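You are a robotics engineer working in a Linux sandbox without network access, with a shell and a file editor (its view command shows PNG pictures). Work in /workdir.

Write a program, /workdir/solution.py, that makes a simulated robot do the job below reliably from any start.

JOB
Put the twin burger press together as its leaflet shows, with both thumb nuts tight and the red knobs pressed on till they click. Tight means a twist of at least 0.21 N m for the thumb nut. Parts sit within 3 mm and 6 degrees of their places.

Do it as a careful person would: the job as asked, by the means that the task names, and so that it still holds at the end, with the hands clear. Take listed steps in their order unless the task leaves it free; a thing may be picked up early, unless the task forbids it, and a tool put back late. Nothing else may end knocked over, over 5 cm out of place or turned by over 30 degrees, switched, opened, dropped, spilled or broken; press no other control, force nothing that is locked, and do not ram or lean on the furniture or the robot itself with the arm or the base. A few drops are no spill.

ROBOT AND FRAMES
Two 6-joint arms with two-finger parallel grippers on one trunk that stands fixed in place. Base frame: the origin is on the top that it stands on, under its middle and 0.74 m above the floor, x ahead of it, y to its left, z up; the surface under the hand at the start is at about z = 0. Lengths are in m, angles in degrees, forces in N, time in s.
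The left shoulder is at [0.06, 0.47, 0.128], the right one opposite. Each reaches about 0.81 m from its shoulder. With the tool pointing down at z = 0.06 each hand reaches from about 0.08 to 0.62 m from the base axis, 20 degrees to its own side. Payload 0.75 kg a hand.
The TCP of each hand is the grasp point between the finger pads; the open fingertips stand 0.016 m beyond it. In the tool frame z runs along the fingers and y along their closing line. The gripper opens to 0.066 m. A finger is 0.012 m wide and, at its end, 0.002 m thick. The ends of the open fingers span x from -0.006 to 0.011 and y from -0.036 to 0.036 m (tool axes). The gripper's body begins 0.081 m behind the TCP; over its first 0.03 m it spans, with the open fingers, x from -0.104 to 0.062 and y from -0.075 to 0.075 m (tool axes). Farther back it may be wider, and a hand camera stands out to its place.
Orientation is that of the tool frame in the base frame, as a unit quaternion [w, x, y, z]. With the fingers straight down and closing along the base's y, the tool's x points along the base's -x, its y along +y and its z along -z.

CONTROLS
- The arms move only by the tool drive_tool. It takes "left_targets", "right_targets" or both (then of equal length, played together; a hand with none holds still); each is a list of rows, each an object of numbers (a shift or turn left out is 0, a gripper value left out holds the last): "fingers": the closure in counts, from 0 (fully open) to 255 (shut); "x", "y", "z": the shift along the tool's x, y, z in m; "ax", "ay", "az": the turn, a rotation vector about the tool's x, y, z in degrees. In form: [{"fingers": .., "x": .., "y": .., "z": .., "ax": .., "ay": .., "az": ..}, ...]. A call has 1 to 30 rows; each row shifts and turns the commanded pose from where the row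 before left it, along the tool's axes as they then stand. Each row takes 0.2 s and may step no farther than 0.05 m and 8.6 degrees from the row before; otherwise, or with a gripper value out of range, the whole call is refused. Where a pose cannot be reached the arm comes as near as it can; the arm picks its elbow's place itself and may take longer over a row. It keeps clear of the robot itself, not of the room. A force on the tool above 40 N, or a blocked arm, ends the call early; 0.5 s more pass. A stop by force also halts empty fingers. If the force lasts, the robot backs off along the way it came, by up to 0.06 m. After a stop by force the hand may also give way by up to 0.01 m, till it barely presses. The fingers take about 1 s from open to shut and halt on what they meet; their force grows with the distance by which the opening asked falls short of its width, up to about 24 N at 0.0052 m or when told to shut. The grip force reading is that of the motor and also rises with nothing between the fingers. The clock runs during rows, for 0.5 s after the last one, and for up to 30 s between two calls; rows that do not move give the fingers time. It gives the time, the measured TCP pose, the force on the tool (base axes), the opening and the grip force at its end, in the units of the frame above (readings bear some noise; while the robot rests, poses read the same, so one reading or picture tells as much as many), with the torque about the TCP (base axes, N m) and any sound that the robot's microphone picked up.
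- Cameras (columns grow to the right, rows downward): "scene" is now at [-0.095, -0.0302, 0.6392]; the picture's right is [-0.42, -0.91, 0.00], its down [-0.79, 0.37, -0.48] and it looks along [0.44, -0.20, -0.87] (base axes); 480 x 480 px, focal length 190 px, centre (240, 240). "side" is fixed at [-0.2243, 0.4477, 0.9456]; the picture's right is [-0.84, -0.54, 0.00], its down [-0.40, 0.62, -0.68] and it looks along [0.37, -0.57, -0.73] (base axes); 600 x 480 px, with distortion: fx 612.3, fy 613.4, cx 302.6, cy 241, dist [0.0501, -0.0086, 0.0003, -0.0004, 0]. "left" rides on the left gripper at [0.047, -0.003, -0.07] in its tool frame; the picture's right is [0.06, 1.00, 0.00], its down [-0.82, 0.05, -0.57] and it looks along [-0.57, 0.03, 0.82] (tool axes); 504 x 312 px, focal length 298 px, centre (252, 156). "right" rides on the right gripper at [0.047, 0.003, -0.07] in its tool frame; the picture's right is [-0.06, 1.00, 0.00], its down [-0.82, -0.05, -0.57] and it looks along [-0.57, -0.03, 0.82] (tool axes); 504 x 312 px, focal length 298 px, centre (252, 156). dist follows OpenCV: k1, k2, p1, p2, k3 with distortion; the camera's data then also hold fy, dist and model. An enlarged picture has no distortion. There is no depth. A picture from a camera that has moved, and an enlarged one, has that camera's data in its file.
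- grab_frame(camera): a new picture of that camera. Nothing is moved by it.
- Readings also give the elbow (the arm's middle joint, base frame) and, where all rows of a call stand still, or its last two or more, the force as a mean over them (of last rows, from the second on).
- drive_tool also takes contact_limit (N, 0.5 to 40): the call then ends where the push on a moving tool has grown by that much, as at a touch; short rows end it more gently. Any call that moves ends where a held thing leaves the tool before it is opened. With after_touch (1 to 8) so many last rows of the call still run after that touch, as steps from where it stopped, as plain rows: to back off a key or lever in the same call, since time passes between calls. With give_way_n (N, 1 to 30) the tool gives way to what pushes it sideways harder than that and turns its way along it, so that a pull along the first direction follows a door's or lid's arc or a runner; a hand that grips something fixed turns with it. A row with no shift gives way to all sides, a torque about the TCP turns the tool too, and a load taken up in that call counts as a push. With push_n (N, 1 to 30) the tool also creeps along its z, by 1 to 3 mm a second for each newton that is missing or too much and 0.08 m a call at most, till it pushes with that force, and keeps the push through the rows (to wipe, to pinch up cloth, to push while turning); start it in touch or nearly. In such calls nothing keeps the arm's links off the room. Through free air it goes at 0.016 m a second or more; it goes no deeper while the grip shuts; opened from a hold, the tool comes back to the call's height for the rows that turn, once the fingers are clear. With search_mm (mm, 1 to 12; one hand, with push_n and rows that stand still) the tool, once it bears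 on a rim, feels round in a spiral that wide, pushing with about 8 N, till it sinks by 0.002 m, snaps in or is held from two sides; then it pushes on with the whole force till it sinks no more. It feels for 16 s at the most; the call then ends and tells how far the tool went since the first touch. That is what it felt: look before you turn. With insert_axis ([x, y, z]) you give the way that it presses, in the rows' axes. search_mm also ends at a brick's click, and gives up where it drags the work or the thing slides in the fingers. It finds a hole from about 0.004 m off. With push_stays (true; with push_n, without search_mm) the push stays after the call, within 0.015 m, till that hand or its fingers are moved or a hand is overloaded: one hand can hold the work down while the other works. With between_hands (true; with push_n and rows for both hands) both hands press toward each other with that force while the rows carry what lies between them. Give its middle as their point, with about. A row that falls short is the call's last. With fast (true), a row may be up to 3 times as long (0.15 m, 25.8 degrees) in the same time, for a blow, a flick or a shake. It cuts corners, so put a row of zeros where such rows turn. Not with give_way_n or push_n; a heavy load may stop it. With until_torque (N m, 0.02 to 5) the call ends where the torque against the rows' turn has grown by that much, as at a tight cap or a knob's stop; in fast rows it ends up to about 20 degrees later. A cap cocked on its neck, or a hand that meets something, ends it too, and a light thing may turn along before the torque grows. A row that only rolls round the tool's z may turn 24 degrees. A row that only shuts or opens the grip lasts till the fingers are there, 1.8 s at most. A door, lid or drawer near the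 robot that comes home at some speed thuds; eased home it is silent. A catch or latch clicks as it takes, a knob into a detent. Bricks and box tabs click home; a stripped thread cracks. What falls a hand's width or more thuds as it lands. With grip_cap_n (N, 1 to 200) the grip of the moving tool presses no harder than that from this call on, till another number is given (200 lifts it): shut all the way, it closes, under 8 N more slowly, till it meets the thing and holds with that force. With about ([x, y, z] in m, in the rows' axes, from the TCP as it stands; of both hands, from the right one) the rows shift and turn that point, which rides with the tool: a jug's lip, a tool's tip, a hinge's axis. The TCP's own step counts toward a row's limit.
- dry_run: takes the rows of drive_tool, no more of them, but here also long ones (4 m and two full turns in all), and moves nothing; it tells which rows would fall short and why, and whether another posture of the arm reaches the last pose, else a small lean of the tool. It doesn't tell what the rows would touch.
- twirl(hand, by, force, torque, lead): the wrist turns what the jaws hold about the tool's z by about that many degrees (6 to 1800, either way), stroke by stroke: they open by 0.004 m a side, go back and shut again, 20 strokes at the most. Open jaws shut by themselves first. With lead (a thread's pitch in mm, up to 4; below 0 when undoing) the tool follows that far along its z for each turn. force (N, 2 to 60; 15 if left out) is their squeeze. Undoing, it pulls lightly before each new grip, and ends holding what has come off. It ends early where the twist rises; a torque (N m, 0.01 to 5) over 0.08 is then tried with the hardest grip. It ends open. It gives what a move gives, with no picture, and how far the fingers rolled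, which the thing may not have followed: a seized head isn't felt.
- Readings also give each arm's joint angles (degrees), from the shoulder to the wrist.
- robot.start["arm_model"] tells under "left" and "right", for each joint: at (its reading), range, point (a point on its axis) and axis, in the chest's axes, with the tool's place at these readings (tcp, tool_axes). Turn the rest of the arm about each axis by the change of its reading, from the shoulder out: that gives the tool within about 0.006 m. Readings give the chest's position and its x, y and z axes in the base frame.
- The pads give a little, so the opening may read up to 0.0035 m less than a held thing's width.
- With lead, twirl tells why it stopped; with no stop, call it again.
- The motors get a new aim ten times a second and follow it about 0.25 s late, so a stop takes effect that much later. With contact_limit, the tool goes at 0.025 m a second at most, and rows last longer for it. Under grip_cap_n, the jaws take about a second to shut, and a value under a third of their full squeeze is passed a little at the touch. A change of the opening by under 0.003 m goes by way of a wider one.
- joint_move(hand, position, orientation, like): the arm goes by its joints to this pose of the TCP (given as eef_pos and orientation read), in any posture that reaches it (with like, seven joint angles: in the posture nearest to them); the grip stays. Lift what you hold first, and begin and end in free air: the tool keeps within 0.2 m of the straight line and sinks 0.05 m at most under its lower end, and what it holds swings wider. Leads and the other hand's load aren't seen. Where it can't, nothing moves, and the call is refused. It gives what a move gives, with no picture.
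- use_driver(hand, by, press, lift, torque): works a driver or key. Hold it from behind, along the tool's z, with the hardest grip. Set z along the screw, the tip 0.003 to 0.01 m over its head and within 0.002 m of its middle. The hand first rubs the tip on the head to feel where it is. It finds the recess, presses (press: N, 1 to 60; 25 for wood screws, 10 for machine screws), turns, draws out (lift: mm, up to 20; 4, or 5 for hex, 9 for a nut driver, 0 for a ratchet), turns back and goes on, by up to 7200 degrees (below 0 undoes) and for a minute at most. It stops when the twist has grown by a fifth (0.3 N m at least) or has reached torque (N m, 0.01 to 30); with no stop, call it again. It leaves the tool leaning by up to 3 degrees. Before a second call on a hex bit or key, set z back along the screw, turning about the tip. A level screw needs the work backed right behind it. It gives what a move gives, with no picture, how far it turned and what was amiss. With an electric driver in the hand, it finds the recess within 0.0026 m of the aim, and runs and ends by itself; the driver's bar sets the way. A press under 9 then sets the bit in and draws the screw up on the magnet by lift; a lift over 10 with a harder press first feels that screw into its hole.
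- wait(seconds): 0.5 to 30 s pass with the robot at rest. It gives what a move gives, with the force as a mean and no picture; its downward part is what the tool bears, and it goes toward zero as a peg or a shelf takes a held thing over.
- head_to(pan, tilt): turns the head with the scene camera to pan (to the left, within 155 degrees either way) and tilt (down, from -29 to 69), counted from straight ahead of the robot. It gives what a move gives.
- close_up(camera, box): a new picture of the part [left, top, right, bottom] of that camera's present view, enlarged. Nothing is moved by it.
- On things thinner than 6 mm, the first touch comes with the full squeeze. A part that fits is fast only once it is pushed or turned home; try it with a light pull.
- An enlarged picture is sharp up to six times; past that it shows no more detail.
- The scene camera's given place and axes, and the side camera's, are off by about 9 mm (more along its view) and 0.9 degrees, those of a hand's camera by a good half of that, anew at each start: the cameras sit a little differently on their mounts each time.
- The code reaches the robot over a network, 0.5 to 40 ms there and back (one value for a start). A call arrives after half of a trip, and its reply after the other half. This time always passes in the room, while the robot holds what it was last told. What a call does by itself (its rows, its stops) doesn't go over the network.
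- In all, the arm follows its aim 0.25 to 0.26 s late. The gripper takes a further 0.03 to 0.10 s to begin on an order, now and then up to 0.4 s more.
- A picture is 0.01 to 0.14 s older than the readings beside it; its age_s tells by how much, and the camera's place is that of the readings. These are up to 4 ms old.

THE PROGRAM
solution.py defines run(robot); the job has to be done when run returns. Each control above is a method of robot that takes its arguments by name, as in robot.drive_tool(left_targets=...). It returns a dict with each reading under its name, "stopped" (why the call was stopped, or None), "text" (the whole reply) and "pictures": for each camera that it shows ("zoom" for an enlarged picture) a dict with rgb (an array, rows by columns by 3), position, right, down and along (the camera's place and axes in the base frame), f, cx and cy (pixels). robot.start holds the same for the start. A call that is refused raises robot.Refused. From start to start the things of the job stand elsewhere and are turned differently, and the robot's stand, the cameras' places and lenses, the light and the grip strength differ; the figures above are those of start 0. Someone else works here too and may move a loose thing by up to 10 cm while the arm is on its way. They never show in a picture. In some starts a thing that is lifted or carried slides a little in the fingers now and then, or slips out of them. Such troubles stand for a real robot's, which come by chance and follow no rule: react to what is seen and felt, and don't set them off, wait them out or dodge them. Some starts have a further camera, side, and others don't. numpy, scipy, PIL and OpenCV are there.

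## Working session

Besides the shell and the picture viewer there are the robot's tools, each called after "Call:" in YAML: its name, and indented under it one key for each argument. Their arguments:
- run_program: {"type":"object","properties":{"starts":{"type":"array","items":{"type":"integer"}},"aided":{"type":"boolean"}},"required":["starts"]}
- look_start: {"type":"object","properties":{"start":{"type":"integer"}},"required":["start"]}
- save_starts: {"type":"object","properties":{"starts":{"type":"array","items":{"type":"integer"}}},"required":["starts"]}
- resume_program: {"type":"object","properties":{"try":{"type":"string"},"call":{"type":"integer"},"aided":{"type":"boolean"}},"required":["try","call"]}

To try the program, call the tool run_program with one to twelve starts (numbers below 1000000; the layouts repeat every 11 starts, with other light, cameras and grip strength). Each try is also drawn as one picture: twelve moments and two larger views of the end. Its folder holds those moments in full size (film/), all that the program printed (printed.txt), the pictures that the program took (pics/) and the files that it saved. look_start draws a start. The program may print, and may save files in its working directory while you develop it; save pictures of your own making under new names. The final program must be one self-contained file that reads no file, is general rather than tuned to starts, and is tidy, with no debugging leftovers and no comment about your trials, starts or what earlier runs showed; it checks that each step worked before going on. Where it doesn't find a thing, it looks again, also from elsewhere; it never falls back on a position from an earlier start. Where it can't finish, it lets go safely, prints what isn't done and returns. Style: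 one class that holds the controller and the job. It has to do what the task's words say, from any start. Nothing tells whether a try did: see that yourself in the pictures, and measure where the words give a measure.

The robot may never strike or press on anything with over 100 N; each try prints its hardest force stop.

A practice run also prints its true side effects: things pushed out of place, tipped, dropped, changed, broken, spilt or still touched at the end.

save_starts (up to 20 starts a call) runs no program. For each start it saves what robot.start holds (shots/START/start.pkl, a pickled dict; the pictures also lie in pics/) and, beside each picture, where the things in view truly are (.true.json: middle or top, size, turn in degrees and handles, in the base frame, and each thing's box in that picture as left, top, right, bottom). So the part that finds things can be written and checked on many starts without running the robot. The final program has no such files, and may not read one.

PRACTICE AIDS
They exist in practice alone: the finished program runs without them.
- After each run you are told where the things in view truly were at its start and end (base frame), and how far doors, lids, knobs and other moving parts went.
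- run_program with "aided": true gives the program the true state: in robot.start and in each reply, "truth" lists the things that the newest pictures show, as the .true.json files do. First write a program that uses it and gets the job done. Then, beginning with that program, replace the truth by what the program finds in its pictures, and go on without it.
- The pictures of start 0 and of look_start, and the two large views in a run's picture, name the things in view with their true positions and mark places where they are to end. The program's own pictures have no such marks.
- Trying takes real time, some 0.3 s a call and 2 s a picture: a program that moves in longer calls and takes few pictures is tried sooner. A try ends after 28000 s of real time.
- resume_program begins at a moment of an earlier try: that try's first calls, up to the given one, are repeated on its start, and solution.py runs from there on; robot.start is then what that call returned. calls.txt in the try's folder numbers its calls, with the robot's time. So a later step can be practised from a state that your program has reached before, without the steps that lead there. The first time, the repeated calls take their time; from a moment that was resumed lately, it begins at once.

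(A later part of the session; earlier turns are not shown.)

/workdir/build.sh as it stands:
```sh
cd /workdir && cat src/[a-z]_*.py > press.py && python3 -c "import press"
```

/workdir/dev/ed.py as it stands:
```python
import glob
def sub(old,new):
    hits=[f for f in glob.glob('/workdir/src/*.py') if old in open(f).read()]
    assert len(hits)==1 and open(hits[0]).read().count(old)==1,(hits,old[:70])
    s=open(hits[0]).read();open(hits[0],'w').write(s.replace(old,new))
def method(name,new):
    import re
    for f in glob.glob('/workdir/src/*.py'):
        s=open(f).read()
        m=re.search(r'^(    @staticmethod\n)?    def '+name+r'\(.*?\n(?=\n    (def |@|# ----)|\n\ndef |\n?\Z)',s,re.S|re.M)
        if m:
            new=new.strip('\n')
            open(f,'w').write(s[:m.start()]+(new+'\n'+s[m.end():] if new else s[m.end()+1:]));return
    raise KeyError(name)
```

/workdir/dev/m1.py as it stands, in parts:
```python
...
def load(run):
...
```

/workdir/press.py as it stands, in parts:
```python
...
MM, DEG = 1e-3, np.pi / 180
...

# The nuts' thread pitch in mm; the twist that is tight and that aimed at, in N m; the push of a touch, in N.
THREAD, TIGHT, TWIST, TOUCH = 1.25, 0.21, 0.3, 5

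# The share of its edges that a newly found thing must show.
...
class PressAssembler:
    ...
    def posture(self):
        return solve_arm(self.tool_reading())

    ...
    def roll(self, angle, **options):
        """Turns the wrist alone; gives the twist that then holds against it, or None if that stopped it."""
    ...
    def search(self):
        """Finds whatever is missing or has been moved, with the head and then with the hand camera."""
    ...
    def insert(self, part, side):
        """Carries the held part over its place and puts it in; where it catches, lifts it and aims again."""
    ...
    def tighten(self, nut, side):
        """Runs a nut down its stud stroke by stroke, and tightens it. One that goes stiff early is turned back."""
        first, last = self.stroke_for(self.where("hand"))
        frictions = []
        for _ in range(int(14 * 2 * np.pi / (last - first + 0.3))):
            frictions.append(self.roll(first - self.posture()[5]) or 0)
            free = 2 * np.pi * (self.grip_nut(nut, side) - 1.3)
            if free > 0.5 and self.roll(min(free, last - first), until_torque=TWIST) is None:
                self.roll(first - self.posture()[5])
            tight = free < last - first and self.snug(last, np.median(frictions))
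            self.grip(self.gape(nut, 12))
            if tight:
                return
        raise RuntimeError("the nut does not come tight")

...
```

```bash
cd /workdir && for n in 33 34 35 36 37 38 39 40 41 42 43; do echo "== $n"; python3 - <<EOF
import re
L=open('runs/026_start$n/log.txt').read().split('\n')
blocks=[];cur=None
for l in L:
    if '>> tighten' in l: cur=[];blocks.append(cur)
    elif '>> do_step' in l: cur=None
    m=re.search(r'roll (-?\d+) twist (\S+)',l)
    if m and cur is not None: cur.append(m.group(1)+':'+m.group(2))
for b in blocks: print(' '.join(b[-13:]))
EOF
done; ls runs/026_start43; sed -n 1,12p runs/026_start43/printed.txt
```

```text
== 33
19:0.06 19:0.06 20:0.03 -307:-0.01 20:0.08 17:0.03 20:0.02 20:0.07 18:0.01 20:0.07 18:0.2 8:0.18 10:0.29
20:0.03 20:0.02 20:0.06 19:0.03 20:0.03 20:0.02 20:0.0 -316:0.07 20:0.02 20:0.07 19:0.18 10:0.15 13:0.35
== 34
20:0.06 19:0.07 18:0.09 17:0.04 20:0.04 20:0.02 20:0.03 20:0.02 20:0.02 -316:0.01 20:0.04 20:0.11 16:0.34
20:0.02 20:0.02 20:0.02 20:0.02 20:0.0 20:0.01 20:-0.0 20:-0.0 -319:-0.02 20:0.01 20:0.1 17:0.25 5:0.33
== 35
20:0.03 20:0.06 20:0.08 18:0.05 20:0.09 -318:0.02 20:0.05 20:0.03 20:0.23 6:0.22 7:0.21 8:0.28 3:0.3
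20:0.03 20:0.04 20:0.08 19:0.08 18:0.07 -315:-0.02 20:0.03 20:0.09 17:0.05 20:0.25 5:0.21 8:0.21 8:0.4
== 36
19:0.04 19:0.03 20:0.04 19:0.01 20:0.04 19:0.06 17:0.04 -317:0.01 20:0.04 20:0.05 19:0.22 6:0.17 10:0.28
20:0.04 20:0.04 20:0.05 20:0.04 -314:0.03 20:0.05 20:0.04 20:0.08 19:0.18 11:0.3 3:0.28 3:0.29 3:0.36
== 37
19:0.07 18:0.02 20:0.05 19:0.07 18:0.07 17:0.05 -309:0.03 20:0.04 20:0.06 19:0.09 16:0.13 13:0.25 4:0.34
20:0.02 20:0.06 19:0.04 20:0.08 18:0.03 20:0.06 19:0.08 -309:0.02 20:-0.0 20:0.02 20:0.03 20:0.03 20:0.31
== 38
20:0.05 19:0.06 19:0.03 20:-0.03 20:0.07 19:0.03 20:0.02 20:0.02 20:0.04 -316:0.01 20:0.05 20:0.11 15:0.34
20:0.07 19:0.05 20:0.03 20:0.01 20:0.04 -318:-0.01 20:0.03 20:0.1 16:0.24 5:0.28 3:0.17 10:0.15 12:0.42
== 39
20:-0.01 20:0.02 20:0.03 20:0.03 20:-0.01 20:0.05 19:0.01 20:0.01 20:0.02 -318:-0.0 20:0.06 18:0.12 14:0.29
20:0.09 18:0.07 19:0.04 20:0.07 19:0.03 20:0.0 20:0.04 20:0.03 -316:0.01 20:0.04 20:0.06 19:0.22 7:0.33
== 40
20:0.04 20:0.04 20:0.04 20:0.02 20:0.06 19:0.06 19:0.1 16:0.0 20:-0.02 -313:0.03 20:0.01 20:0.14 14:0.31
20:0.06 19:0.06 19:0.04 20:0.02 20:0.03 20:-0.01 20:-0.0 20:0.03 -318:-0.02 20:0.02 20:0.01 20:0.14 13:0.31
== 41
20:0.04 20:0.0 20:0.02 20:0.04 20:0.02 20:0.0 20:0.03 -314:0.03 20:0.04 20:0.1 16:0.22 6:0.26 3:0.35
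20:0.05 19:0.05 19:0.08 17:0.07 18:0.07 17:0.05 19:0.05 19:0.02 -309:-0.02 20:0.01 20:0.04 19:0.16 10:0.29
== 42
18:0.04 20:0.03 20:0.05 20:0.06 19:0.04 20:0.06 -312:0.04 20:0.05 20:0.02 20:0.05 20:0.07 19:0.16 12:0.35
20:0.09 17:0.05 20:0.02 20:0.04 20:0.06 20:0.05 -314:0.02 20:0.02 20:0.04 20:0.07 19:0.23 7:0.09 18:0.4
== 43
20:0.02 20:0.06 19:0.02 20:0.08 17:0.05 -305:0.03 20:0.04 20:0.01 20:0.09 17:0.24 5:0.28 3:0.28 3:0.31
203:0.05 20:0.06 19:0.04 20:0.03 20:0.07 18:0.04 -301:0.02 20:0.02 20:0.02 20:0.06 19:-0.02 20:0.1 16:0.32
calls.txt
film
film.png
log.txt
ov
pics
press.py
printed.txt
raw.pkl
solution.py
start.pkl
state
Setback with a plunger: the plunger is not where it was.
Setback with a plunger: the plunger has slipped.
Setback with a plunger: the arm stopped: stopped in row 1 (right hand): the held thing left the tool; the commanded pose is now the measured one.
Setback with a plunger: the arm stopped: stopped in row 11 (right hand): the held thing left the tool; the commanded pose is now the measured one.
The press is put together.
```

```bash
cd /workdir && ls runs | tr '\n' ' '; echo; for d in runs/*/; do if [ -f $d/printed.txt ]; then n=$(grep -c -i -E "left the tool|slipped|shifted in" $d/printed.txt); if [ $n -gt 0 ]; then echo "$d: $(grep -i -E 'left the tool|slipped|shifted in' $d/printed.txt | sed -E 's/Setback with a //; s/the arm stopped: stopped in row [0-9]+ \(right hand\): //; s/; the commanded.*//' | cut -c1-60 | tr '\n' '|')"; fi; fi; done
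```

```text
002_start1 003_start0 004_start0 005_start0 006_start0 006_start2 006_start5 007_start1 007_start10 007_start11 007_start12 007_start2 007_start3 007_start4 007_start5 007_start6 007_start7 007_start8 007_start9 008_start0 008_start3 008_start9 009_start7 009_start8 010_start2 010_start4 010_start8 011_start8 012_start2 013_start2 014_start20 014_start21 014_start22 014_start23 014_start24 014_start25 014_start26 014_start27 014_start28 014_start29 014_start30 014_start31 015_start28 016_start26 017_start26 018_start28 019_start28 020_start28 021_start28 022_start23 023_start23 024_start23 025_start32 026_start33 026_start34 026_start35 026_start36 026_start37 026_start38 026_start39 026_start40 026_start41 026_start42 026_start43 
runs/010_start2/: plunger: the held thing left the tool|
runs/010_start8/: nut: the held thing left the tool|nut: the nut has slipped.|nut: the nut has slipped.|
runs/014_start24/: plunger: the held thing left the tool|plunger: the held thing left the tool|plunger: the plunger has slipped.|
runs/014_start26/: plunger: the held thing left the tool|plunger: the held thing left the tool|knob: the held thing left the tool|
runs/014_start27/: disc: the disc has shifted in the fingers.|plunger: the held thing left the tool|plunger: the held thing left the tool|
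runs/026_start36/: ring: the held thing left the tool|disc: the held thing left the tool|
runs/026_start38/: disc: the disc has shifted in the fingers.|
runs/026_start40/: ring: the held thing left the tool|
runs/026_start43/: plunger: the plunger has slipped.|plunger: the held thing left the tool|plunger: the held thing left the tool|
```

```bash
cd /workdir && python3 - <<'EOF'
import sys; sys.path.insert(0,'dev')
from ed import *
sub('''# The nuts' thread pitch in mm; the twist that is tight and that aimed at, in N m; the push of a touch, in N.
THREAD, TIGHT, TWIST, TOUCH = 1.25, 0.21, 0.3, 5
''','''# The nuts' thread pitch in mm, and the push of a touch in N.
THREAD, TOUCH = 1.25, 5

# In N m: the twist that is tight, that aimed at, the wrist's own drag and the most that its reading is off.
TIGHT, TWIST, DRAG, JITTER = 0.21, 0.3, 0.04, 0.12
''')
method('snug','''
    def snug(self, last):
        """Turns the held nut in ever smaller steps till it is tight (True) or the wrist is at its last angle."""
        twists = [0] * 8
        while self.posture()[5] < last:
            twist = self.roll(np.clip((TWIST - max(twists[-2:])) / 0.013, 3, 20) * DEG)
            twists.append(TWIST if twist is None else twist - DRAG)
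            if any(np.mean(twists[-count:]) > TIGHT + JITTER / count for count in (1, 2, 4, 8)):
                return True
        return False
''')
sub('''        frictions = []
''','')
sub('''            frictions.append(self.roll(first - self.posture()[5]) or 0)
''','''            self.roll(first - self.posture()[5])
''')
sub("self.snug(last, np.median(frictions))","self.snug(last)")
EOF
sh build.sh; cat solution.py; nproc
```

```text
import sys; sys.path.insert(0,'/workdir/dev')
from wrap import run
2
```

Call:
run_program:
  starts: [44,45,46,47,48,49,50,51,52,53,54,55]

```text
start 44: the program ran to its end; ended at 992 s after 821 calls; force stops 0; side effects: none; picture: runs/027_start44/film.png
truly, at the start (base frame, m): press base middle [0.265, -0.21, 0.051], turned -90.0 degrees; press bridge middle [0.089, -0.279, 0.005], turned -180.0 degrees; mould ring middle [0.319, 0.08, 0.016], turned -7.0 degrees; mould disc middle [0.33, -0.006, 0.005], turned 10.0 degrees; press plunger middle [0.136, -0.077, 0.047], turned 132.0 degrees; mould ring middle [0.159, 0.114, 0.016], turned -7.0 degrees; mould disc middle [0.109, -0.2, 0.005], turned -34.0 degrees; press plunger middle [0.235, -0.411, 0.047], turned -27.0 degrees; thumb nut middle [0.318, -0.45, 0.008], turned -168.0 degrees; push knob middle [0.382, -0.3, 0.013], turned -65.0 degrees; thumb nut middle [0.036, -0.345, 0.008], turned -17.0 degrees; push knob middle [0.403, -0.405, 0.013], turned 122.0 degrees; pump stand middle [0.283, 0.41, 0.02], turned -90.0 degrees; sauce pump leaflet middle [0.599, 0.41, 0.133], turned -90.0 degrees; pump barrel middle [0.369, 0.265, 0.067], turned 90.0 degrees; pump barrel middle [0.321, 0.265, 0.067], turned 90.0 degrees
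truly, at the end (base frame, m): press base middle [0.262, -0.211, 0.051], turned -91.0 degrees; press bridge middle [0.262, -0.212, 0.085], turned 89.0 degrees; mould ring middle [0.263, -0.175, 0.033], turned -27.0 degrees; mould disc middle [0.262, -0.246, 0.022], turned -12.0 degrees; press plunger middle [0.263, -0.176, 0.074], turned -19.0 degrees; mould ring middle [0.262, -0.247, 0.033], turned -36.0 degrees; mould disc middle [0.263, -0.176, 0.022], turned -153.0 degrees; press plunger middle [0.262, -0.248, 0.074], turned 23.0 degrees; thumb nut middle [0.261, -0.299, 0.097], turned -152.0 degrees; push knob middle [0.263, -0.176, 0.125], turned -166.0 degrees; thumb nut middle [0.263, -0.123, 0.097], turned 18.0 degrees; push knob middle [0.262, -0.248, 0.125], turned -139.0 degrees; pump stand middle [0.283, 0.41, 0.02], turned -90.0 degrees; sauce pump leaflet middle [0.599, 0.41, 0.133], turned -90.0 degrees; pump barrel middle [0.369, 0.265, 0.067], turned 90.0 degrees; pump barrel middle [0.321, 0.265, 0.067], turned 90.0 degrees
The press is put together.

start 45: the program ran to its end; ended at 1037 s after 830 calls; force stops 0; side effects: none; picture: runs/027_start45/film.png
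truly, at the start (base frame, m): press base middle [0.26, -0.176, 0.051], turned -92.0 degrees; press bridge middle [0.058, -0.16, 0.005], turned 148.0 degrees; mould ring middle [0.278, 0.097, 0.016], turned 138.0 degrees; mould disc middle [0.385, 0.095, 0.005], turned -8.0 degrees; press plunger middle [0.173, -0.36, 0.047], turned 40.0 degrees; mould ring middle [0.397, -0.037, 0.016], turned 97.0 degrees; mould disc middle [0.191, 0.076, 0.005], turned -98.0 degrees; press plunger middle [0.231, -0.479, 0.047], turned -174.0 degrees; thumb nut middle [0.047, -0.338, 0.008], turned -101.0 degrees; push knob middle [0.301, -0.332, 0.013], turned -109.0 degrees; thumb nut middle [0.347, -0.194, 0.008], turned 27.0 degrees; push knob middle [0.352, -0.465, 0.013], turned 35.0 degrees; pump spout middle [0.259, 0.178, 0.011], turned -90.0 degrees; pump spout middle [0.369, 0.178, 0.011], turned -90.0 degrees; pump barrel middle [0.321, 0.265, 0.067], turned 90.0 degrees; pump plunger middle [0.273, 0.265, 0.061], turned 90.0 degrees
truly, at the end (base frame, m): press base middle [0.259, -0.176, 0.051], turned -92.0 degrees; press bridge middle [0.258, -0.177, 0.085], turned 88.0 degrees; mould ring middle [0.257, -0.212, 0.033], turned 128.0 degrees; mould disc middle [0.258, -0.212, 0.022], turned -136.0 degrees; press plunger middle [0.261, -0.14, 0.074], turned 128.0 degrees; mould ring middle [0.26, -0.14, 0.033], turned -4.0 degrees; mould disc middle [0.26, -0.14, 0.022], turned 126.0 degrees; press plunger middle [0.258, -0.212, 0.074], turned -104.0 degrees; thumb nut middle [0.256, -0.264, 0.097], turned 88.0 degrees; push knob middle [0.261, -0.14, 0.125], turned -172.0 degrees; thumb nut middle [0.262, -0.088, 0.097], turned -103.0 degrees; push knob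 middle [0.258, -0.212, 0.125], turned 103.0 degrees; mustard jar middle [0.29, 0.565, 0.053], turned -93.0 degrees; pump stand middle [0.283, 0.41, 0.02], turned -90.0 degrees; ketchup jar middle [0.19, 0.565, 0.053], turned -86.0 degrees; pump barrel middle [0.321, 0.265, 0.067], turned 90.0 degrees
The press is put together.

start 46: the program ran to its end; ended at 1002 s after 818 calls; force stops 0; side effects: none; picture: runs/027_start46/film.png
truly, at the start (base frame, m): press base middle [0.34, -0.202, 0.051], turned 96.0 degrees; press bridge middle [0.037, -0.3, 0.005], turned 86.0 degrees; mould ring middle [0.149, -0.043, 0.016], turned -151.0 degrees; mould disc middle [0.224, -0.186, 0.005], turned -105.0 degrees; press plunger middle [0.16, -0.573, 0.047], turned -58.0 degrees; mould ring middle [0.22, 0.054, 0.016], turned -176.0 degrees; mould disc middle [0.394, 0.007, 0.005], turned -170.0 degrees; press plunger middle [0.165, -0.402, 0.047], turned 108.0 degrees; thumb nut middle [0.486, -0.439, 0.008], turned -6.0 degrees; push knob middle [0.2, -0.334, 0.013], turned -147.0 degrees; thumb nut middle [0.39, -0.478, 0.008], turned -165.0 degrees; push knob middle [0.326, -0.507, 0.013], turned 119.0 degrees; pump stand middle [0.333, 0.36, 0.02], turned -90.0 degrees; pump barrel middle [0.419, 0.215, 0.067], turned 90.0 degrees; pump barrel middle [0.371, 0.215, 0.067], turned 90.0 degrees; drip pan middle [0.216, 0.36, 0.008], turned -92.0 degrees
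truly, at the end (base frame, m): press base middle [0.338, -0.202, 0.051], turned 97.0 degrees; press bridge middle [0.339, -0.203, 0.085], turned 97.0 degrees; mould ring middle [0.334, -0.166, 0.033], turned 84.0 degrees; mould disc middle [0.335, -0.166, 0.022], turned 150.0 degrees; press plunger middle [0.343, -0.238, 0.074], turned -102.0 degrees; mould ring middle [0.343, -0.238, 0.033], turned 170.0 degrees; mould disc middle [0.342, -0.238, 0.022], turned 80.0 degrees; press plunger middle [0.335, -0.166, 0.074], turned 75.0 degrees; thumb nut middle [0.328, -0.115, 0.097], turned -105.0 degrees; push knob middle [0.335, -0.166, 0.125], turned 100.0 degrees; thumb nut middle [0.349, -0.289, 0.097], turned -108.0 degrees; push knob middle [0.343, -0.238, 0.125], turned -155.0 degrees; pump stand middle [0.333, 0.36, 0.02], turned -90.0 degrees; pump barrel middle [0.419, 0.215, 0.067], turned 90.0 degrees; pump barrel middle [0.371, 0.215, 0.067], turned 90.0 degrees; drip pan middle [0.216, 0.36, 0.008], turned -92.0 degrees
The press is put together.

start 47: the program ran to its end; ended at 954 s after 763 calls; force stops 0; side effects: none; picture: runs/027_start47/film.png
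truly, at the start (base frame, m): press base middle [0.239, -0.25, 0.051], turned -85.0 degrees; press bridge middle [0.316, 0.026, 0.005], turned -33.0 degrees; mould ring middle [0.359, -0.244, 0.016], turned -102.0 degrees; mould disc middle [0.095, 0.016, 0.005], turned 113.0 degrees; press plunger middle [0.268, -0.455, 0.047], turned 170.0 degrees; mould ring middle [0.082, -0.3, 0.016], turned 158.0 degrees; mould disc middle [0.087, -0.132, 0.005], turned 146.0 degrees; press plunger middle [0.375, -0.145, 0.047], turned 161.0 degrees; thumb nut middle [0.184, -0.514, 0.008], turned 81.0 degrees; push knob middle [0.335, -0.368, 0.013], turned -174.0 degrees; thumb nut middle [0.304, -0.531, 0.008], turned 118.0 degrees; push knob middle [0.37, -0.449, 0.013], turned 3.0 degrees; pump spout middle [0.259, 0.178, 0.011], turned -90.0 degrees; pump spout middle [0.369, 0.178, 0.011], turned -90.0 degrees; pump barrel middle [0.321, 0.265, 0.067], turned 90.0 degrees; pump plunger middle [0.273, 0.265, 0.061], turned 90.0 degrees
truly, at the end (base frame, m): press base middle [0.236, -0.251, 0.051], turned -85.0 degrees; press bridge middle [0.236, -0.252, 0.085], turned -85.0 degrees; mould ring middle [0.233, -0.215, 0.033], turned 173.0 degrees; mould disc middle [0.24, -0.288, 0.022], turned 136.0 degrees; press plunger middle [0.24, -0.287, 0.074], turned -145.0 degrees; mould ring middle [0.24, -0.288, 0.033], turned 143.0 degrees; mould disc middle [0.233, -0.215, 0.022], turned -12.0 degrees; press plunger middle [0.234, -0.216, 0.074], turned 48.0 degrees; thumb nut middle [0.229, -0.163, 0.097], turned 2.0 degrees; push knob middle [0.234, -0.216, 0.125], turned 102.0 degrees; thumb nut middle [0.244, -0.339, 0.097], turned 126.0 degrees; push knob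 middle [0.24, -0.287, 0.125], turned 49.0 degrees; pump stand middle [0.283, 0.41, 0.02], turned -90.0 degrees; pump barrel middle [0.321, 0.265, 0.067], turned 90.0 degrees; pump barrel middle [0.369, 0.265, 0.067], turned 90.0 degrees; pump plunger middle [0.273, 0.265, 0.061], turned 90.0 degrees
The press is put together.

start 48: the program ran to its end; ended at 1137 s after 923 calls; force stops 0; side effects: none; picture: runs/027_start48/film.png
truly, at the start (base frame, m): press base middle [0.192, -0.173, 0.051], turned -16.0 degrees; press bridge middle [0.398, -0.017, 0.005], turned -87.0 degrees; mould ring middle [0.357, -0.303, 0.016], turned 26.0 degrees; mould disc middle [0.32, 0.099, 0.005], turned 172.0 degrees; press plunger middle [0.212, -0.021, 0.047], turned -147.0 degrees; mould ring middle [0.328, 0.001, 0.016], turned -100.0 degrees; mould disc middle [0.22, 0.095, 0.005], turned 48.0 degrees; press plunger middle [0.108, -0.301, 0.047], turned -123.0 degrees; thumb nut middle [0.005, -0.355, 0.008], turned -100.0 degrees; push knob middle [0.495, -0.429, 0.013], turned -101.0 degrees; thumb nut middle [0.323, -0.485, 0.008], turned -38.0 degrees; push knob middle [0.198, -0.426, 0.013], turned -134.0 degrees; pump stand middle [0.332, 0.41, 0.02], turned -90.0 degrees; pump barrel middle [0.419, 0.265, 0.067], turned 90.0 degrees; pump barrel middle [0.371, 0.265, 0.067], turned 90.0 degrees; pump plunger middle [0.323, 0.265, 0.061], turned 90.0 degrees
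truly, at the end (base frame, m): press base middle [0.192, -0.174, 0.051], turned -16.0 degrees; press bridge middle [0.192, -0.175, 0.085], turned 163.0 degrees; mould ring middle [0.226, -0.185, 0.033], turned 119.0 degrees; mould disc middle [0.226, -0.184, 0.022], turned 28.0 degrees; press plunger middle [0.157, -0.163, 0.074], turned 144.0 degrees; mould ring middle [0.157, -0.164, 0.033], turned -136.0 degrees; mould disc middle [0.157, -0.164, 0.022], turned 117.0 degrees; press plunger middle [0.227, -0.185, 0.074], turned 22.0 degrees; thumb nut middle [0.107, -0.149, 0.097], turned -106.0 degrees; push knob middle [0.227, -0.184, 0.125], turned 117.0 degrees; thumb nut middle [0.276, -0.199, 0.097], turned 72.0 degrees; push knob middle [0.157, -0.163, 0.125], turned -51.0 degrees; pump stand middle [0.332, 0.41, 0.02], turned -90.0 degrees; pump barrel middle [0.419, 0.265, 0.067], turned 90.0 degrees; pump barrel middle [0.371, 0.265, 0.067], turned 90.0 degrees; pump plunger middle [0.323, 0.265, 0.061], turned 90.0 degrees
Setback with a plunger: the plunger is not where it was.
The press is put together.

start 49: the program ran to its end; ended at 974 s after 788 calls; force stops 0; side effects: none; picture: runs/027_start49/film.png
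truly, at the start (base frame, m): press base middle [0.223, -0.216, 0.051], turned -5.0 degrees; press bridge middle [0.408, -0.284, 0.005], turned -75.0 degrees; mould ring middle [0.074, -0.094, 0.016], turned 93.0 degrees; mould disc middle [0.195, 0.071, 0.005], turned 80.0 degrees; press plunger middle [0.148, -0.379, 0.047], turned -83.0 degrees; mould ring middle [0.24, -0.064, 0.016], turned -153.0 degrees; mould disc middle [0.396, -0.114, 0.005], turned 85.0 degrees; press plunger middle [0.387, -0.47, 0.047], turned 87.0 degrees; thumb nut middle [0.234, -0.309, 0.008], turned 92.0 degrees; push knob middle [0.195, -0.507, 0.013], turned -141.0 degrees; thumb nut middle [0.255, -0.419, 0.008], turned 137.0 degrees; push knob middle [0.405, -0.585, 0.013], turned -40.0 degrees; pump spout middle [0.309, 0.128, 0.011], turned -90.0 degrees; valve ball middle [0.217, 0.167, 0.019], turned 90.0 degrees; pump plunger middle [0.275, 0.215, 0.061], turned 90.0 degrees; pump plunger middle [0.323, 0.215, 0.061], turned 90.0 degrees
truly, at the end (base frame, m): press base middle [0.223, -0.222, 0.051], turned -8.0 degrees; press bridge middle [0.222, -0.222, 0.085], turned 172.0 degrees; mould ring middle [0.259, -0.227, 0.033], turned -135.0 degrees; mould disc middle [0.258, -0.227, 0.022], turned 172.0 degrees; press plunger middle [0.187, -0.216, 0.074], turned -19.0 degrees; mould ring middle [0.187, -0.217, 0.033], turned 168.0 degrees; mould disc middle [0.188, -0.216, 0.022], turned 145.0 degrees; press plunger middle [0.258, -0.226, 0.074], turned -121.0 degrees; thumb nut middle [0.135, -0.21, 0.097], turned 67.0 degrees; push knob middle [0.187, -0.216, 0.125], turned -7.0 degrees; thumb nut middle [0.31, -0.233, 0.097], turned -108.0 degrees; push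 knob middle [0.258, -0.226, 0.125], turned 53.0 degrees; mustard jar middle [0.34, 0.515, 0.053], turned -93.0 degrees; ketchup jar middle [0.24, 0.515, 0.053], turned -86.0 degrees; pump stand middle [0.333, 0.36, 0.02], turned -90.0 degrees; drip pan middle [0.216, 0.36, 0.008], turned -92.0 degrees
Setback with a disc: the disc is not where it was.
The press is put together.

start 50: the program ran to its end; ended at 1066 s after 886 calls; force stops 0; side effects: none; picture: runs/027_start50/film.png
truly, at the start (base frame, m): press base middle [0.303, -0.265, 0.051], turned -93.0 degrees; press bridge middle [0.212, -0.268, 0.005], turned -89.0 degrees; mould ring middle [0.319, -0.104, 0.016], turned 90.0 degrees; mould disc middle [0.289, -0.005, 0.005], turned 26.0 degrees; press plunger middle [0.311, -0.502, 0.047], turned 116.0 degrees; mould ring middle [0.101, -0.288, 0.016], turned 144.0 degrees; mould disc middle [0.15, 0.115, 0.005], turned -43.0 degrees; press plunger middle [0.158, -0.548, 0.047], turned -123.0 degrees; thumb nut middle [0.401, -0.219, 0.008], turned -122.0 degrees; push knob middle [0.399, -0.364, 0.013], turned 172.0 degrees; thumb nut middle [0.361, -0.42, 0.008], turned -23.0 degrees; push knob middle [0.499, -0.457, 0.013], turned 34.0 degrees; mustard jar middle [0.34, 0.515, 0.053], turned -93.0 degrees; pump stand middle [0.333, 0.36, 0.02], turned -90.0 degrees; pump barrel middle [0.419, 0.215, 0.067], turned 90.0 degrees; pump barrel middle [0.371, 0.215, 0.067], turned 90.0 degrees
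truly, at the end (base frame, m): press base middle [0.301, -0.265, 0.051], turned -93.0 degrees; press bridge middle [0.302, -0.265, 0.085], turned -93.0 degrees; mould ring middle [0.304, -0.229, 0.033], turned -15.0 degrees; mould disc middle [0.305, -0.229, 0.022], turned -104.0 degrees; press plunger middle [0.305, -0.229, 0.074], turned 49.0 degrees; mould ring middle [0.3, -0.301, 0.033], turned 119.0 degrees; mould disc middle [0.3, -0.301, 0.022], turned 154.0 degrees; press plunger middle [0.301, -0.301, 0.074], turned 24.0 degrees; thumb nut middle [0.307, -0.177, 0.097], turned 107.0 degrees; push knob middle [0.305, -0.229, 0.125], turned 77.0 degrees; thumb nut middle [0.296, -0.353, 0.097], turned 37.0 degrees; push knob middle [0.301, -0.301, 0.125], turned 101.0 degrees; mustard jar middle [0.34, 0.515, 0.053], turned -93.0 degrees; pump stand middle [0.333, 0.36, 0.02], turned -90.0 degrees; pump barrel middle [0.419, 0.215, 0.067], turned 90.0 degrees; pump barrel middle [0.371, 0.215, 0.067], turned 90.0 degrees
Setback with a plunger: the plunger is not where it was.
The press is put together.

start 51: the program ran to its end; ended at 983 s after 783 calls; force stops 0; side effects: none; picture: runs/027_start51/film.png
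truly, at the start (base frame, m): press base middle [0.306, -0.248, 0.051], turned -95.0 degrees; press bridge middle [0.203, -0.233, 0.005], turned -88.0 degrees; mould ring middle [0.071, -0.191, 0.016], turned 72.0 degrees; mould disc middle [0.234, -0.063, 0.005], turned 45.0 degrees; press plunger middle [0.517, -0.5, 0.047], turned 49.0 degrees; mould ring middle [0.415, -0.185, 0.016], turned -125.0 degrees; mould disc middle [0.358, 0.071, 0.005], turned 88.0 degrees; press plunger middle [0.421, -0.475, 0.047], turned 48.0 degrees; thumb nut middle [0.219, -0.429, 0.008], turned 157.0 degrees; push knob middle [0.415, -0.279, 0.013], turned 158.0 degrees; thumb nut middle [0.43, -0.342, 0.008], turned -112.0 degrees; push knob middle [0.248, -0.572, 0.013], turned -147.0 degrees; mustard jar middle [0.34, 0.515, 0.053], turned -93.0 degrees; pump stand middle [0.333, 0.36, 0.02], turned -90.0 degrees; pump barrel middle [0.419, 0.215, 0.067], turned 90.0 degrees; pump barrel middle [0.371, 0.215, 0.067], turned 90.0 degrees
truly, at the end (base frame, m): press base middle [0.304, -0.249, 0.051], turned -95.0 degrees; press bridge middle [0.304, -0.249, 0.085], turned -95.0 degrees; mould ring middle [0.301, -0.285, 0.033], turned 27.0 degrees; mould disc middle [0.307, -0.212, 0.022], turned 146.0 degrees; press plunger middle [0.302, -0.285, 0.074], turned 112.0 degrees; mould ring middle [0.308, -0.212, 0.033], turned 142.0 degrees; mould disc middle [0.3, -0.285, 0.022], turned -66.0 degrees; press plunger middle [0.308, -0.213, 0.074], turned -27.0 degrees; thumb nut middle [0.296, -0.336, 0.097], turned 176.0 degrees; push knob middle [0.308, -0.213, 0.125], turned 52.0 degrees; thumb nut middle [0.312, -0.161, 0.097], turned 115.0 degrees; push knob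 middle [0.302, -0.285, 0.125], turned -142.0 degrees; mustard jar middle [0.34, 0.515, 0.053], turned -93.0 degrees; pump stand middle [0.333, 0.36, 0.02], turned -90.0 degrees; pump barrel middle [0.419, 0.215, 0.067], turned 90.0 degrees; pump barrel middle [0.371, 0.215, 0.067], turned 90.0 degrees
The press is put together.

start 52: the program ran to its end; ended at 1018 s after 798 calls; force stops 0; side effects: none; picture: runs/027_start52/film.png
truly, at the start (base frame, m): press base middle [0.211, -0.104, 0.051], turned 1.0 degrees; press bridge middle [0.085, -0.288, 0.005], turned 87.0 degrees; mould ring middle [0.39, -0.023, 0.016], turned -26.0 degrees; mould disc middle [0.432, -0.178, 0.005], turned 141.0 degrees; press plunger middle [0.312, -0.355, 0.047], turned 84.0 degrees; mould ring middle [0.437, -0.334, 0.016], turned 105.0 degrees; mould disc middle [0.297, 0.008, 0.005], turned 84.0 degrees; press plunger middle [0.23, -0.541, 0.047], turned -53.0 degrees; thumb nut middle [0.457, -0.443, 0.008], turned -173.0 degrees; push knob middle [0.184, -0.352, 0.013], turned 67.0 degrees; thumb nut middle [0.201, -0.442, 0.008], turned 54.0 degrees; push knob middle [0.3, -0.28, 0.013], turned -126.0 degrees; pump spout middle [0.309, 0.128, 0.011], turned -90.0 degrees; pump plunger middle [0.275, 0.215, 0.061], turned 90.0 degrees; pump plunger middle [0.323, 0.215, 0.061], turned 90.0 degrees; pump barrel middle [0.371, 0.215, 0.067], turned 90.0 degrees
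truly, at the end (base frame, m): press base middle [0.21, -0.108, 0.051], turned 1.0 degrees; press bridge middle [0.21, -0.108, 0.085], turned 1.0 degrees; mould ring middle [0.246, -0.107, 0.033], turned 58.0 degrees; mould disc middle [0.175, -0.107, 0.022], turned 103.0 degrees; press plunger middle [0.247, -0.107, 0.074], turned -140.0 degrees; mould ring middle [0.175, -0.108, 0.033], turned 107.0 degrees; mould disc middle [0.247, -0.106, 0.022], turned -116.0 degrees; press plunger middle [0.175, -0.108, 0.074], turned -7.0 degrees; thumb nut middle [0.122, -0.11, 0.097], turned -167.0 degrees; push knob middle [0.175, -0.108, 0.125], turned 50.0 degrees; thumb nut middle [0.298, -0.106, 0.097], turned -171.0 degrees; push knob middle [0.247, -0.107, 0.125], turned -2.0 degrees; pump stand middle [0.333, 0.36, 0.02], turned -90.0 degrees; drip pan middle [0.216, 0.36, 0.008], turned -92.0 degrees; pump barrel middle [0.371, 0.215, 0.067], turned 90.0 degrees; pump plunger middle [0.275, 0.215, 0.061], turned 90.0 degrees
Setback with a ring: the ring is not where it was.
The press is put together.

start 53: the program ran to its end; ended at 963 s after 745 calls; force stops 0; side effects: none; picture: runs/027_start53/film.png
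truly, at the start (base frame, m): press base middle [0.333, -0.275, 0.051], turned -86.0 degrees; press bridge middle [0.093, -0.167, 0.005], turned 143.0 degrees; mould ring middle [0.515, 0.013, 0.016], turned 21.0 degrees; mould disc middle [0.311, 0.075, 0.005], turned -96.0 degrees; press plunger middle [0.224, -0.427, 0.047], turned 34.0 degrees; mould ring middle [0.288, -0.062, 0.016], turned 100.0 degrees; mould disc middle [0.125, -0.038, 0.005], turned -168.0 degrees; press plunger middle [0.392, -0.506, 0.047], turned 88.0 degrees; thumb nut middle [0.266, -0.514, 0.008], turned 14.0 degrees; push knob middle [0.158, -0.295, 0.013], turned -99.0 degrees; thumb nut middle [0.244, -0.353, 0.008], turned -115.0 degrees; push knob middle [0.378, -0.429, 0.013], turned -95.0 degrees; mustard jar middle [0.34, 0.565, 0.053], turned -93.0 degrees; pump stand middle [0.332, 0.41, 0.02], turned -90.0 degrees; pump barrel middle [0.419, 0.265, 0.067], turned 90.0 degrees; pump barrel middle [0.371, 0.265, 0.067], turned 90.0 degrees
truly, at the end (base frame, m): press base middle [0.333, -0.275, 0.051], turned -86.0 degrees; press bridge middle [0.093, -0.167, 0.005], turned 143.0 degrees; mould ring middle [0.336, -0.311, 0.033], turned -91.0 degrees; mould disc middle [0.336, -0.31, 0.022], turned -69.0 degrees; press plunger middle [0.446, -0.293, 0.042], turned -11.0 degrees; mould ring middle [0.33, -0.239, 0.033], turned -6.0 degrees; mould disc middle [0.329, -0.239, 0.022], turned 65.0 degrees; press plunger middle [0.329, -0.239, 0.074], turned -9.0 degrees; thumb nut middle [0.266, -0.514, 0.008], turned 14.0 degrees; push knob middle [0.158, -0.295, 0.013], turned -99.0 degrees; thumb nut middle [0.244, -0.353, 0.008], turned -115.0 degrees; push knob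 middle [0.378, -0.429, 0.013], turned -95.0 degrees; mustard jar middle [0.34, 0.565, 0.053], turned -93.0 degrees; pump stand middle [0.332, 0.41, 0.02], turned -90.0 degrees; pump barrel middle [0.419, 0.265, 0.067], turned 90.0 degrees; pump barrel middle [0.371, 0.265, 0.067], turned 90.0 degrees
Setback with a disc: the arm stopped: stopped in row 23 (right hand): the held thing left the tool; the commanded pose is now the measured one.
Setback with a plunger: the plunger has slipped.
Setback with a plunger: the plunger has slipped.
Setback with a plunger: the arm stopped: stopped in row 11 (right hand): the held thing left the tool; the commanded pose is now the measured one.
Setback with a plunger: no plunger is to be seen.
Setback with a plunger: no plunger is to be seen.
Setback with a plunger: no plunger is to be seen.
Setback with a plunger: no plunger is to be seen.
Setback with a plunger: no plunger is to be seen.
Setback with a plunger: no plunger is to be seen.
Setback with a plunger: no plunger is to be seen.
Giving up: the plunger could not be fitted.
Not fitted: plunger, bridge, nut, nut, knob, knob.

start 54: the program ran to its end; ended at 1106 s after 899 calls; force stops 0; side effects: none; picture: runs/027_start54/film.png
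truly, at the start (base frame, m): press base middle [0.252, -0.171, 0.051], turned -92.0 degrees; press bridge middle [0.147, -0.105, 0.005], turned 84.0 degrees; mould ring middle [0.355, -0.075, 0.016], turned -170.0 degrees; mould disc middle [0.092, 0.12, 0.005], turned 26.0 degrees; press plunger middle [0.195, -0.537, 0.047], turned 153.0 degrees; mould ring middle [0.37, -0.266, 0.016], turned -102.0 degrees; mould disc middle [0.059, -0.254, 0.005], turned 1.0 degrees; press plunger middle [0.379, -0.415, 0.047], turned -69.0 degrees; thumb nut middle [0.207, -0.35, 0.008], turned 175.0 degrees; push knob middle [0.357, -0.524, 0.013], turned -105.0 degrees; thumb nut middle [0.19, -0.454, 0.008], turned -88.0 degrees; push knob middle [0.459, -0.457, 0.013], turned 162.0 degrees; mustard jar middle [0.29, 0.565, 0.053], turned -93.0 degrees; sauce pump leaflet middle [0.599, 0.41, 0.133], turned -90.0 degrees; pump stand middle [0.283, 0.41, 0.02], turned -90.0 degrees; pump barrel middle [0.369, 0.265, 0.067], turned 90.0 degrees
truly, at the end (base frame, m): press base middle [0.252, -0.171, 0.051], turned -92.0 degrees; press bridge middle [0.252, -0.171, 0.085], turned 88.0 degrees; mould ring middle [0.254, -0.135, 0.033], turned 88.0 degrees; mould disc middle [0.25, -0.207, 0.022], turned 37.0 degrees; press plunger middle [0.251, -0.206, 0.074], turned -79.0 degrees; mould ring middle [0.251, -0.207, 0.033], turned -86.0 degrees; mould disc middle [0.254, -0.135, 0.022], turned 107.0 degrees; press plunger middle [0.255, -0.134, 0.074], turned -151.0 degrees; thumb nut middle [0.255, -0.083, 0.097], turned 77.0 degrees; push knob middle [0.251, -0.206, 0.125], turned -97.0 degrees; thumb nut middle [0.248, -0.259, 0.097], turned 34.0 degrees; push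 knob middle [0.255, -0.134, 0.125], turned 92.0 degrees; mustard jar middle [0.29, 0.565, 0.053], turned -93.0 degrees; sauce pump leaflet middle [0.599, 0.41, 0.133], turned -90.0 degrees; pump stand middle [0.283, 0.41, 0.02], turned -90.0 degrees; pump barrel middle [0.369, 0.265, 0.067], turned 90.0 degrees
Setback with a plunger: the plunger has slipped.
Setback with a plunger: the arm stopped: stopped in row 1 (right hand): the held thing left the tool; the commanded pose is now the measured one.
The press is put together.

start 55: the program ran to its end; ended at 83 s after 73 calls; force stops 0; side effects: none; picture: runs/027_start55/film.png
truly, at the start (base frame, m): press base middle [0.265, -0.21, 0.051], turned -90.0 degrees; press bridge middle [0.089, -0.279, 0.005], turned -180.0 degrees; mould ring middle [0.319, 0.08, 0.016], turned -7.0 degrees; mould disc middle [0.33, -0.006, 0.005], turned 10.0 degrees; press plunger middle [0.136, -0.077, 0.047], turned 132.0 degrees; mould ring middle [0.159, 0.114, 0.016], turned -7.0 degrees; mould disc middle [0.109, -0.2, 0.005], turned -34.0 degrees; press plunger middle [0.235, -0.411, 0.047], turned -27.0 degrees; thumb nut middle [0.318, -0.45, 0.008], turned -168.0 degrees; push knob middle [0.382, -0.3, 0.013], turned -65.0 degrees; thumb nut middle [0.036, -0.345, 0.008], turned -17.0 degrees; push knob middle [0.403, -0.405, 0.013], turned 122.0 degrees; mustard jar middle [0.29, 0.565, 0.053], turned -93.0 degrees; pump stand middle [0.283, 0.41, 0.02], turned -90.0 degrees; sauce pump leaflet middle [0.599, 0.41, 0.133], turned -90.0 degrees; pump barrel middle [0.369, 0.265, 0.067], turned 90.0 degrees
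truly, at the end (base frame, m): press base middle [0.265, -0.21, 0.051], turned -90.0 degrees; press bridge middle [0.089, -0.279, 0.005], turned -180.0 degrees; mould ring middle [0.319, 0.08, 0.016], turned -7.0 degrees; mould disc middle [0.33, -0.006, 0.005], turned 10.0 degrees; press plunger middle [0.136, -0.077, 0.047], turned 132.0 degrees; mould ring middle [0.159, 0.114, 0.016], turned -7.0 degrees; mould disc middle [0.109, -0.2, 0.005], turned -34.0 degrees; press plunger middle [0.235, -0.411, 0.047], turned -27.0 degrees; thumb nut middle [0.318, -0.45, 0.008], turned -168.0 degrees; push knob middle [0.382, -0.3, 0.013], turned -65.0 degrees; thumb nut middle [0.036, -0.345, 0.008], turned -17.0 degrees; push knob middle [0.403, -0.405, 0.013], turned 122.0 degrees; mustard jar middle [0.29, 0.565, 0.053], turned -93.0 degrees; pump stand middle [0.283, 0.41, 0.02], turned -90.0 degrees; sauce pump leaflet middle [0.599, 0.41, 0.133], turned -90.0 degrees; pump barrel middle [0.369, 0.265, 0.067], turned 90.0 degrees
Setback: the arm stopped: stopped in row 9 (right hand): the arm was blocked; the commanded pose is now the measured one.
Setback: the arm stopped: stopped in row 9 (right hand): the arm was blocked; the commanded pose is now the measured one.
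Setback: the arm stopped: stopped in row 11 (right hand): the arm was blocked (upper arm on something outside); the commanded pose is now the measured one.
Giving up: the robot could not find its bearings.
Not fitted: ring, ring, disc, disc, plunger, plunger, bridge, nut, nut, knob, knob.
```

```bash
cd /workdir; cat runs/027_start55/log.txt | cut -c1-260 | head -70; python3 - <<'EOF'
import pickle
s=pickle.load(open('/workdir/runs/027_start55/start.pkl','rb'))
for k,v in s.items():
    if k.startswith('right') : print(k,v)
EOF
```

```text
   0    0.0  >> survey
   1    2.6   move 8 to [ 340. -440.  270.] err [ 0.3 -1.9 -0.9] lag 0.7 F [0.1 0.5 1.5]
   9    3.8   fit#1 base ok 0.82 at [ 268.3 -225.6   -0. ] d [ 6.3  2.8 -0. ] tilt [0. 0.] yaw 89.7
   9    3.8   fit#2 bridge ok 0.99 at [  93.1 -294.2   -0. ] d [-1.5  1.3 -0. ] tilt [ 0. -0.] 
   9    3.8   fit#3 plunger ok 0.90 at [139.1 -93.9  -0. ] d [ 2.8  3.5 -0. ] tilt [-0.  0.] 
   9    3.8   fit#4 plunger ok 0.79 at [ 237.4 -427.6   -0. ] d [ 1.1 -3.9 -0. ] tilt [-0. -0.] 
   9    3.8   fit#5 disc ok 0.94 at [ 111.1 -216.7   -0. ] d [ 0.3  2.  -0. ] tilt [-0.  0.] 
   9    3.8   fit#6 disc ok 0.86 at [331.2 -23.3   0. ] d [9.1 4.9 0. ] tilt [-0. -0.] 
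   9    3.8   fit#7 ring ok 0.91 at [159.3  95.9   0. ] d [1.2 7.7 0. ] tilt [-0. -0.] 
   9    3.8   fit#8 ring ok 0.85 at [317.9  60.5   0. ] d [5.8 6.4 0. ] tilt [-0.  0.] 
   9    3.8   fit#9 nut ok 0.92 at [ 319.5 -468.8   -0. ] d [ 0.2 -4.8 -0. ] tilt [0. 0.] 
   9    3.8   fit#10 nut ok 0.92 at [  37.5 -364.1   -0. ] d [-5.  -4.6 -0. ] tilt [-0. -0.] 
   9    3.8   fit#11 knob ok 0.95 at [ 383.4 -318.    -0. ] d [ 4.5 -2.8 -0. ] tilt [-0.  0.] 
   9    3.8   fit#12 knob ok 0.95 at [ 404.9 -422.7   -0. ] d [ 2.8 -4.1 -0. ] tilt [-0.  0.] 
   9    3.8  >> calibrate
  10   10.3   grip 24 -> 24.6
  13   11.9   grip 66 -> 66.0
  15   11.9   fit#13 fingers ok 1.00 at [ 340.6 -441.8  266.8] d [-0. -0. -0.] tilt [-0.6  0.1] in hand [ 0. -0.  0.] 180 
  16   11.9   choose q [ 53.2  -3.1  95.2  -0.   87.9 143.4] lean 0 room 5.96
  17   18.8   move 28 to [ 265.3 -195.3  220. ] err [-0.1  2.2 -0.2] lag 0.6 F [-1.2 -1.4 -0.2]
  20   18.8   choose q [ 68.  -11.2 106.1 -10.   84.9  89.1] lean 10 room 3.22
  21   23.1   move 13 to [ 204.7 -205.   211.6] err [-2.  -0.6 -3.2] lag 0.5 F [1.2 3.3 0.7]
  24   23.1   choose q [49.8 -1.  92.8 -0.  98.2 -0. ] lean 10 room 6.56
  25   28.1   move 19 to [ 266.1 -226.2  222.7] err [ 0.9 -0.4  1.6] lag 0.4 F [-2.2 -2.2 -1.7]
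  28   28.1   choose q [ 31.  -35.5 129.6  13.1  70.6 -41.5] lean 20 room 0.85
  29   30.6   CALL drive_tool {} the right upper arm leant on something, up to 24 N | stops so far: 1 | stopped in row 9 (right hand): the arm was blocked; the commanded pose is now the measured one tool [ 242.4 -303.3  206.8] open 0.066
  29   30.6   move 10 to [ 232.4 -316.5  197.6] err [10.  13.2  9.2] lag 0.0 F [-0.8 -2.4 -1.2]
  29   30.6   !! calibrate the arm stopped: stopped in row 9 (right hand): the arm was blocked; the commanded pose is now the measured one
  29   30.6  >> calibrate
  30   31.9   CALL drive_tool {} the right upper arm leant on something, up to 16 N | stops so far: 1 tool [ 242.5 -303.4  206.9] open 0.0236
  30   31.9   grip 24 -> 23.6
  33   33.5   CALL drive_tool {} stops so far: 1 tool [ 242.5 -303.4  206.9] open 0.066
  33   33.5   grip 66 -> 66.0
  35   33.5   fit#14 fingers ok 0.98 at [ 242.5 -303.4  206.9] d [-0. -0. -0.] tilt [ 2.8 13.9] in hand [ 0. -0.  0.] 180 
  36   33.5   choose q [ 53.2  -3.1  95.2  -0.   87.9 143.4] lean 0 room 5.96
  37   40.7   CALL drive_tool {} stops so far: 1 tool [ 265.6 -203.1  218. ] open 0.066
  38   42.6   CALL drive_tool {} stops so far: 1 tool [ 266.  -195.9  217.3] open 0.066
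  38   42.6   move 35 to [ 265.3 -195.3  220. ] err [ 0.7 -0.6 -2.7] lag 0.4 F [-1.7 -2.4 -1.1]
  41   42.6   choose q [ 68.  -11.2 106.1 -10.   84.9  89.1] lean 10 room 3.22
  42   46.9   CALL drive_tool {} stops so far: 1 tool [ 204.4 -204.1  212.6] open 0.066
  42   46.9   move 13 to [ 204.7 -205.   211.6] err [-0.3  0.9  1. ] lag 0.4 F [1.1 3.1 1.4]
  45   46.9   choose q [49.8 -1.  92.8 -0.  98.2 -0. ] lean 10 room 6.56
  46   51.9   CALL drive_tool {} stops so far: 1 tool [ 265.6 -225.9  222.7] open 0.066
  46   51.9   move 19 to [ 266.1 -226.2  222.7] err [-0.5  0.3  0. ] lag 0.4 F [-2.  -2.5 -2. ]
  49   51.9   choose q [ 31.  -35.5 129.6  13.1  70.6 -41.5] lean 20 room 0.85
  50   54.4   CALL drive_tool {} the right upper arm leant on something, up to 24 N | stops so far: 2 | stopped in row 9 (right hand): the arm was blocked; the commanded pose is now the measured one tool [ 242.3 -303.2  208.3] open 0.066
  50   54.4   move 10 to [ 232.4 -316.5  197.6] err [ 9.9 13.3 10.7] lag 0.0 F [-0.6 -1.8 -2.3]
  50   54.4   !! calibrate the arm stopped: stopped in row 9 (right hand): the arm was blocked; the commanded pose is now the measured one
  50   54.4  >> calibrate
  51   55.7   CALL drive_tool {} the right upper arm leant on something, up to 17 N | stops so far: 2 tool [ 242.5 -303.3  208.5] open 0.0236
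  51   55.7   grip 24 -> 23.6
  54   57.3   CALL drive_tool {} stops so far: 2 tool [ 242.5 -303.4  208.5] open 0.0655
  54   57.3   grip 66 -> 65.5
  56   57.3   fit#15 fingers ok 0.97 at [ 242.5 -303.3  208.5] d [-0. -0.  0.] tilt [ 2.7 13.7] in hand [ 0. -0.  0.] 180 
  57   57.3   choose q [ 53.2  -3.1  95.2  -0.   87.9 143.4] lean 0 room 5.96
  58   64.3   CALL drive_tool {} stops so far: 2 tool [ 265.  -204.   218.3] open 0.0655
  59   66.2   CALL drive_tool {} stops so far: 2 tool [ 265.3 -195.6  217.3] open 0.0655
  59   66.2   move 35 to [ 265.3 -195.3  220. ] err [-0.  -0.3 -2.7] lag 0.3 F [-1.8 -2.6 -2. ]
  62   66.2   choose q [ 68.  -11.2 106.1 -10.   84.9  89.1] lean 10 room 3.22
  63   70.5   CALL drive_tool {} stops so far: 2 tool [ 205.  -203.9  212.1] open 0.0655
  63   70.5   move 13 to [ 204.7 -205.   211.6] err [0.3 1.1 0.5] lag 0.5 F [1.2 3.2 0.9]
  66   70.5   choose q [49.8 -1.  92.8 -0.  98.2 -0. ] lean 10 room 6.56
  67   75.5   CALL drive_tool {} stops so far: 2 tool [ 265.7 -227.1  223.9] open 0.0655
  67   75.5   move 19 to [ 266.1 -226.2  222.7] err [-0.4 -0.9  1.2] lag 0.2 F [-2.8 -2.3 -1.8]
  70   75.5   choose q [ 31.  -35.5 129.6  13.1  70.6 -41.5] lean 20 room 0.85
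  71   78.2   CALL drive_tool {} the right upper arm leant on something, up to 39 N | hardest press of base, trunk or arm so far: 33 N | stops so far: 3 | stopped in row 11 (right hand): the arm was blocked (upper arm on something outside); the commanded pose 
  71   78.2   move 10 to [ 232.4 -316.5  197.6] err [ 7.   5.9 -9. ] lag 0.0 F [-0.5 -1.8 -1.5]
  71   78.2   !! calibrate the arm stopped: stopped in row 11 (right hand): the arm was blocked (upper arm on something outside); the commanded pose is now the measured one
  71   78.2  >> withdraw
  72   79.2   CALL drive_tool {} the right upper arm leant on something, up to 18 N | hardest press of base, trunk or arm so far: 33 N | stops so far: 3 tool [ 239.7 -310.7  188.9] open 0.0655
right_eef_pos [0.287, -0.3798, 0.3431]
right_orientation [-0.003, 0.0, 1.0, -0.002]
right_contact_force [-0.3, 0.4, 0.8]
right_ft_torque [0.01, -0.02, -0.01]
right_grip_width 0.066
right_gripper_force 0.0
right_joint angles [21.8, -17.5, 0.0, 85.8, -0.1, 112.1, 21.6]
right_elbow [0.029, -0.482, 0.4319]
```

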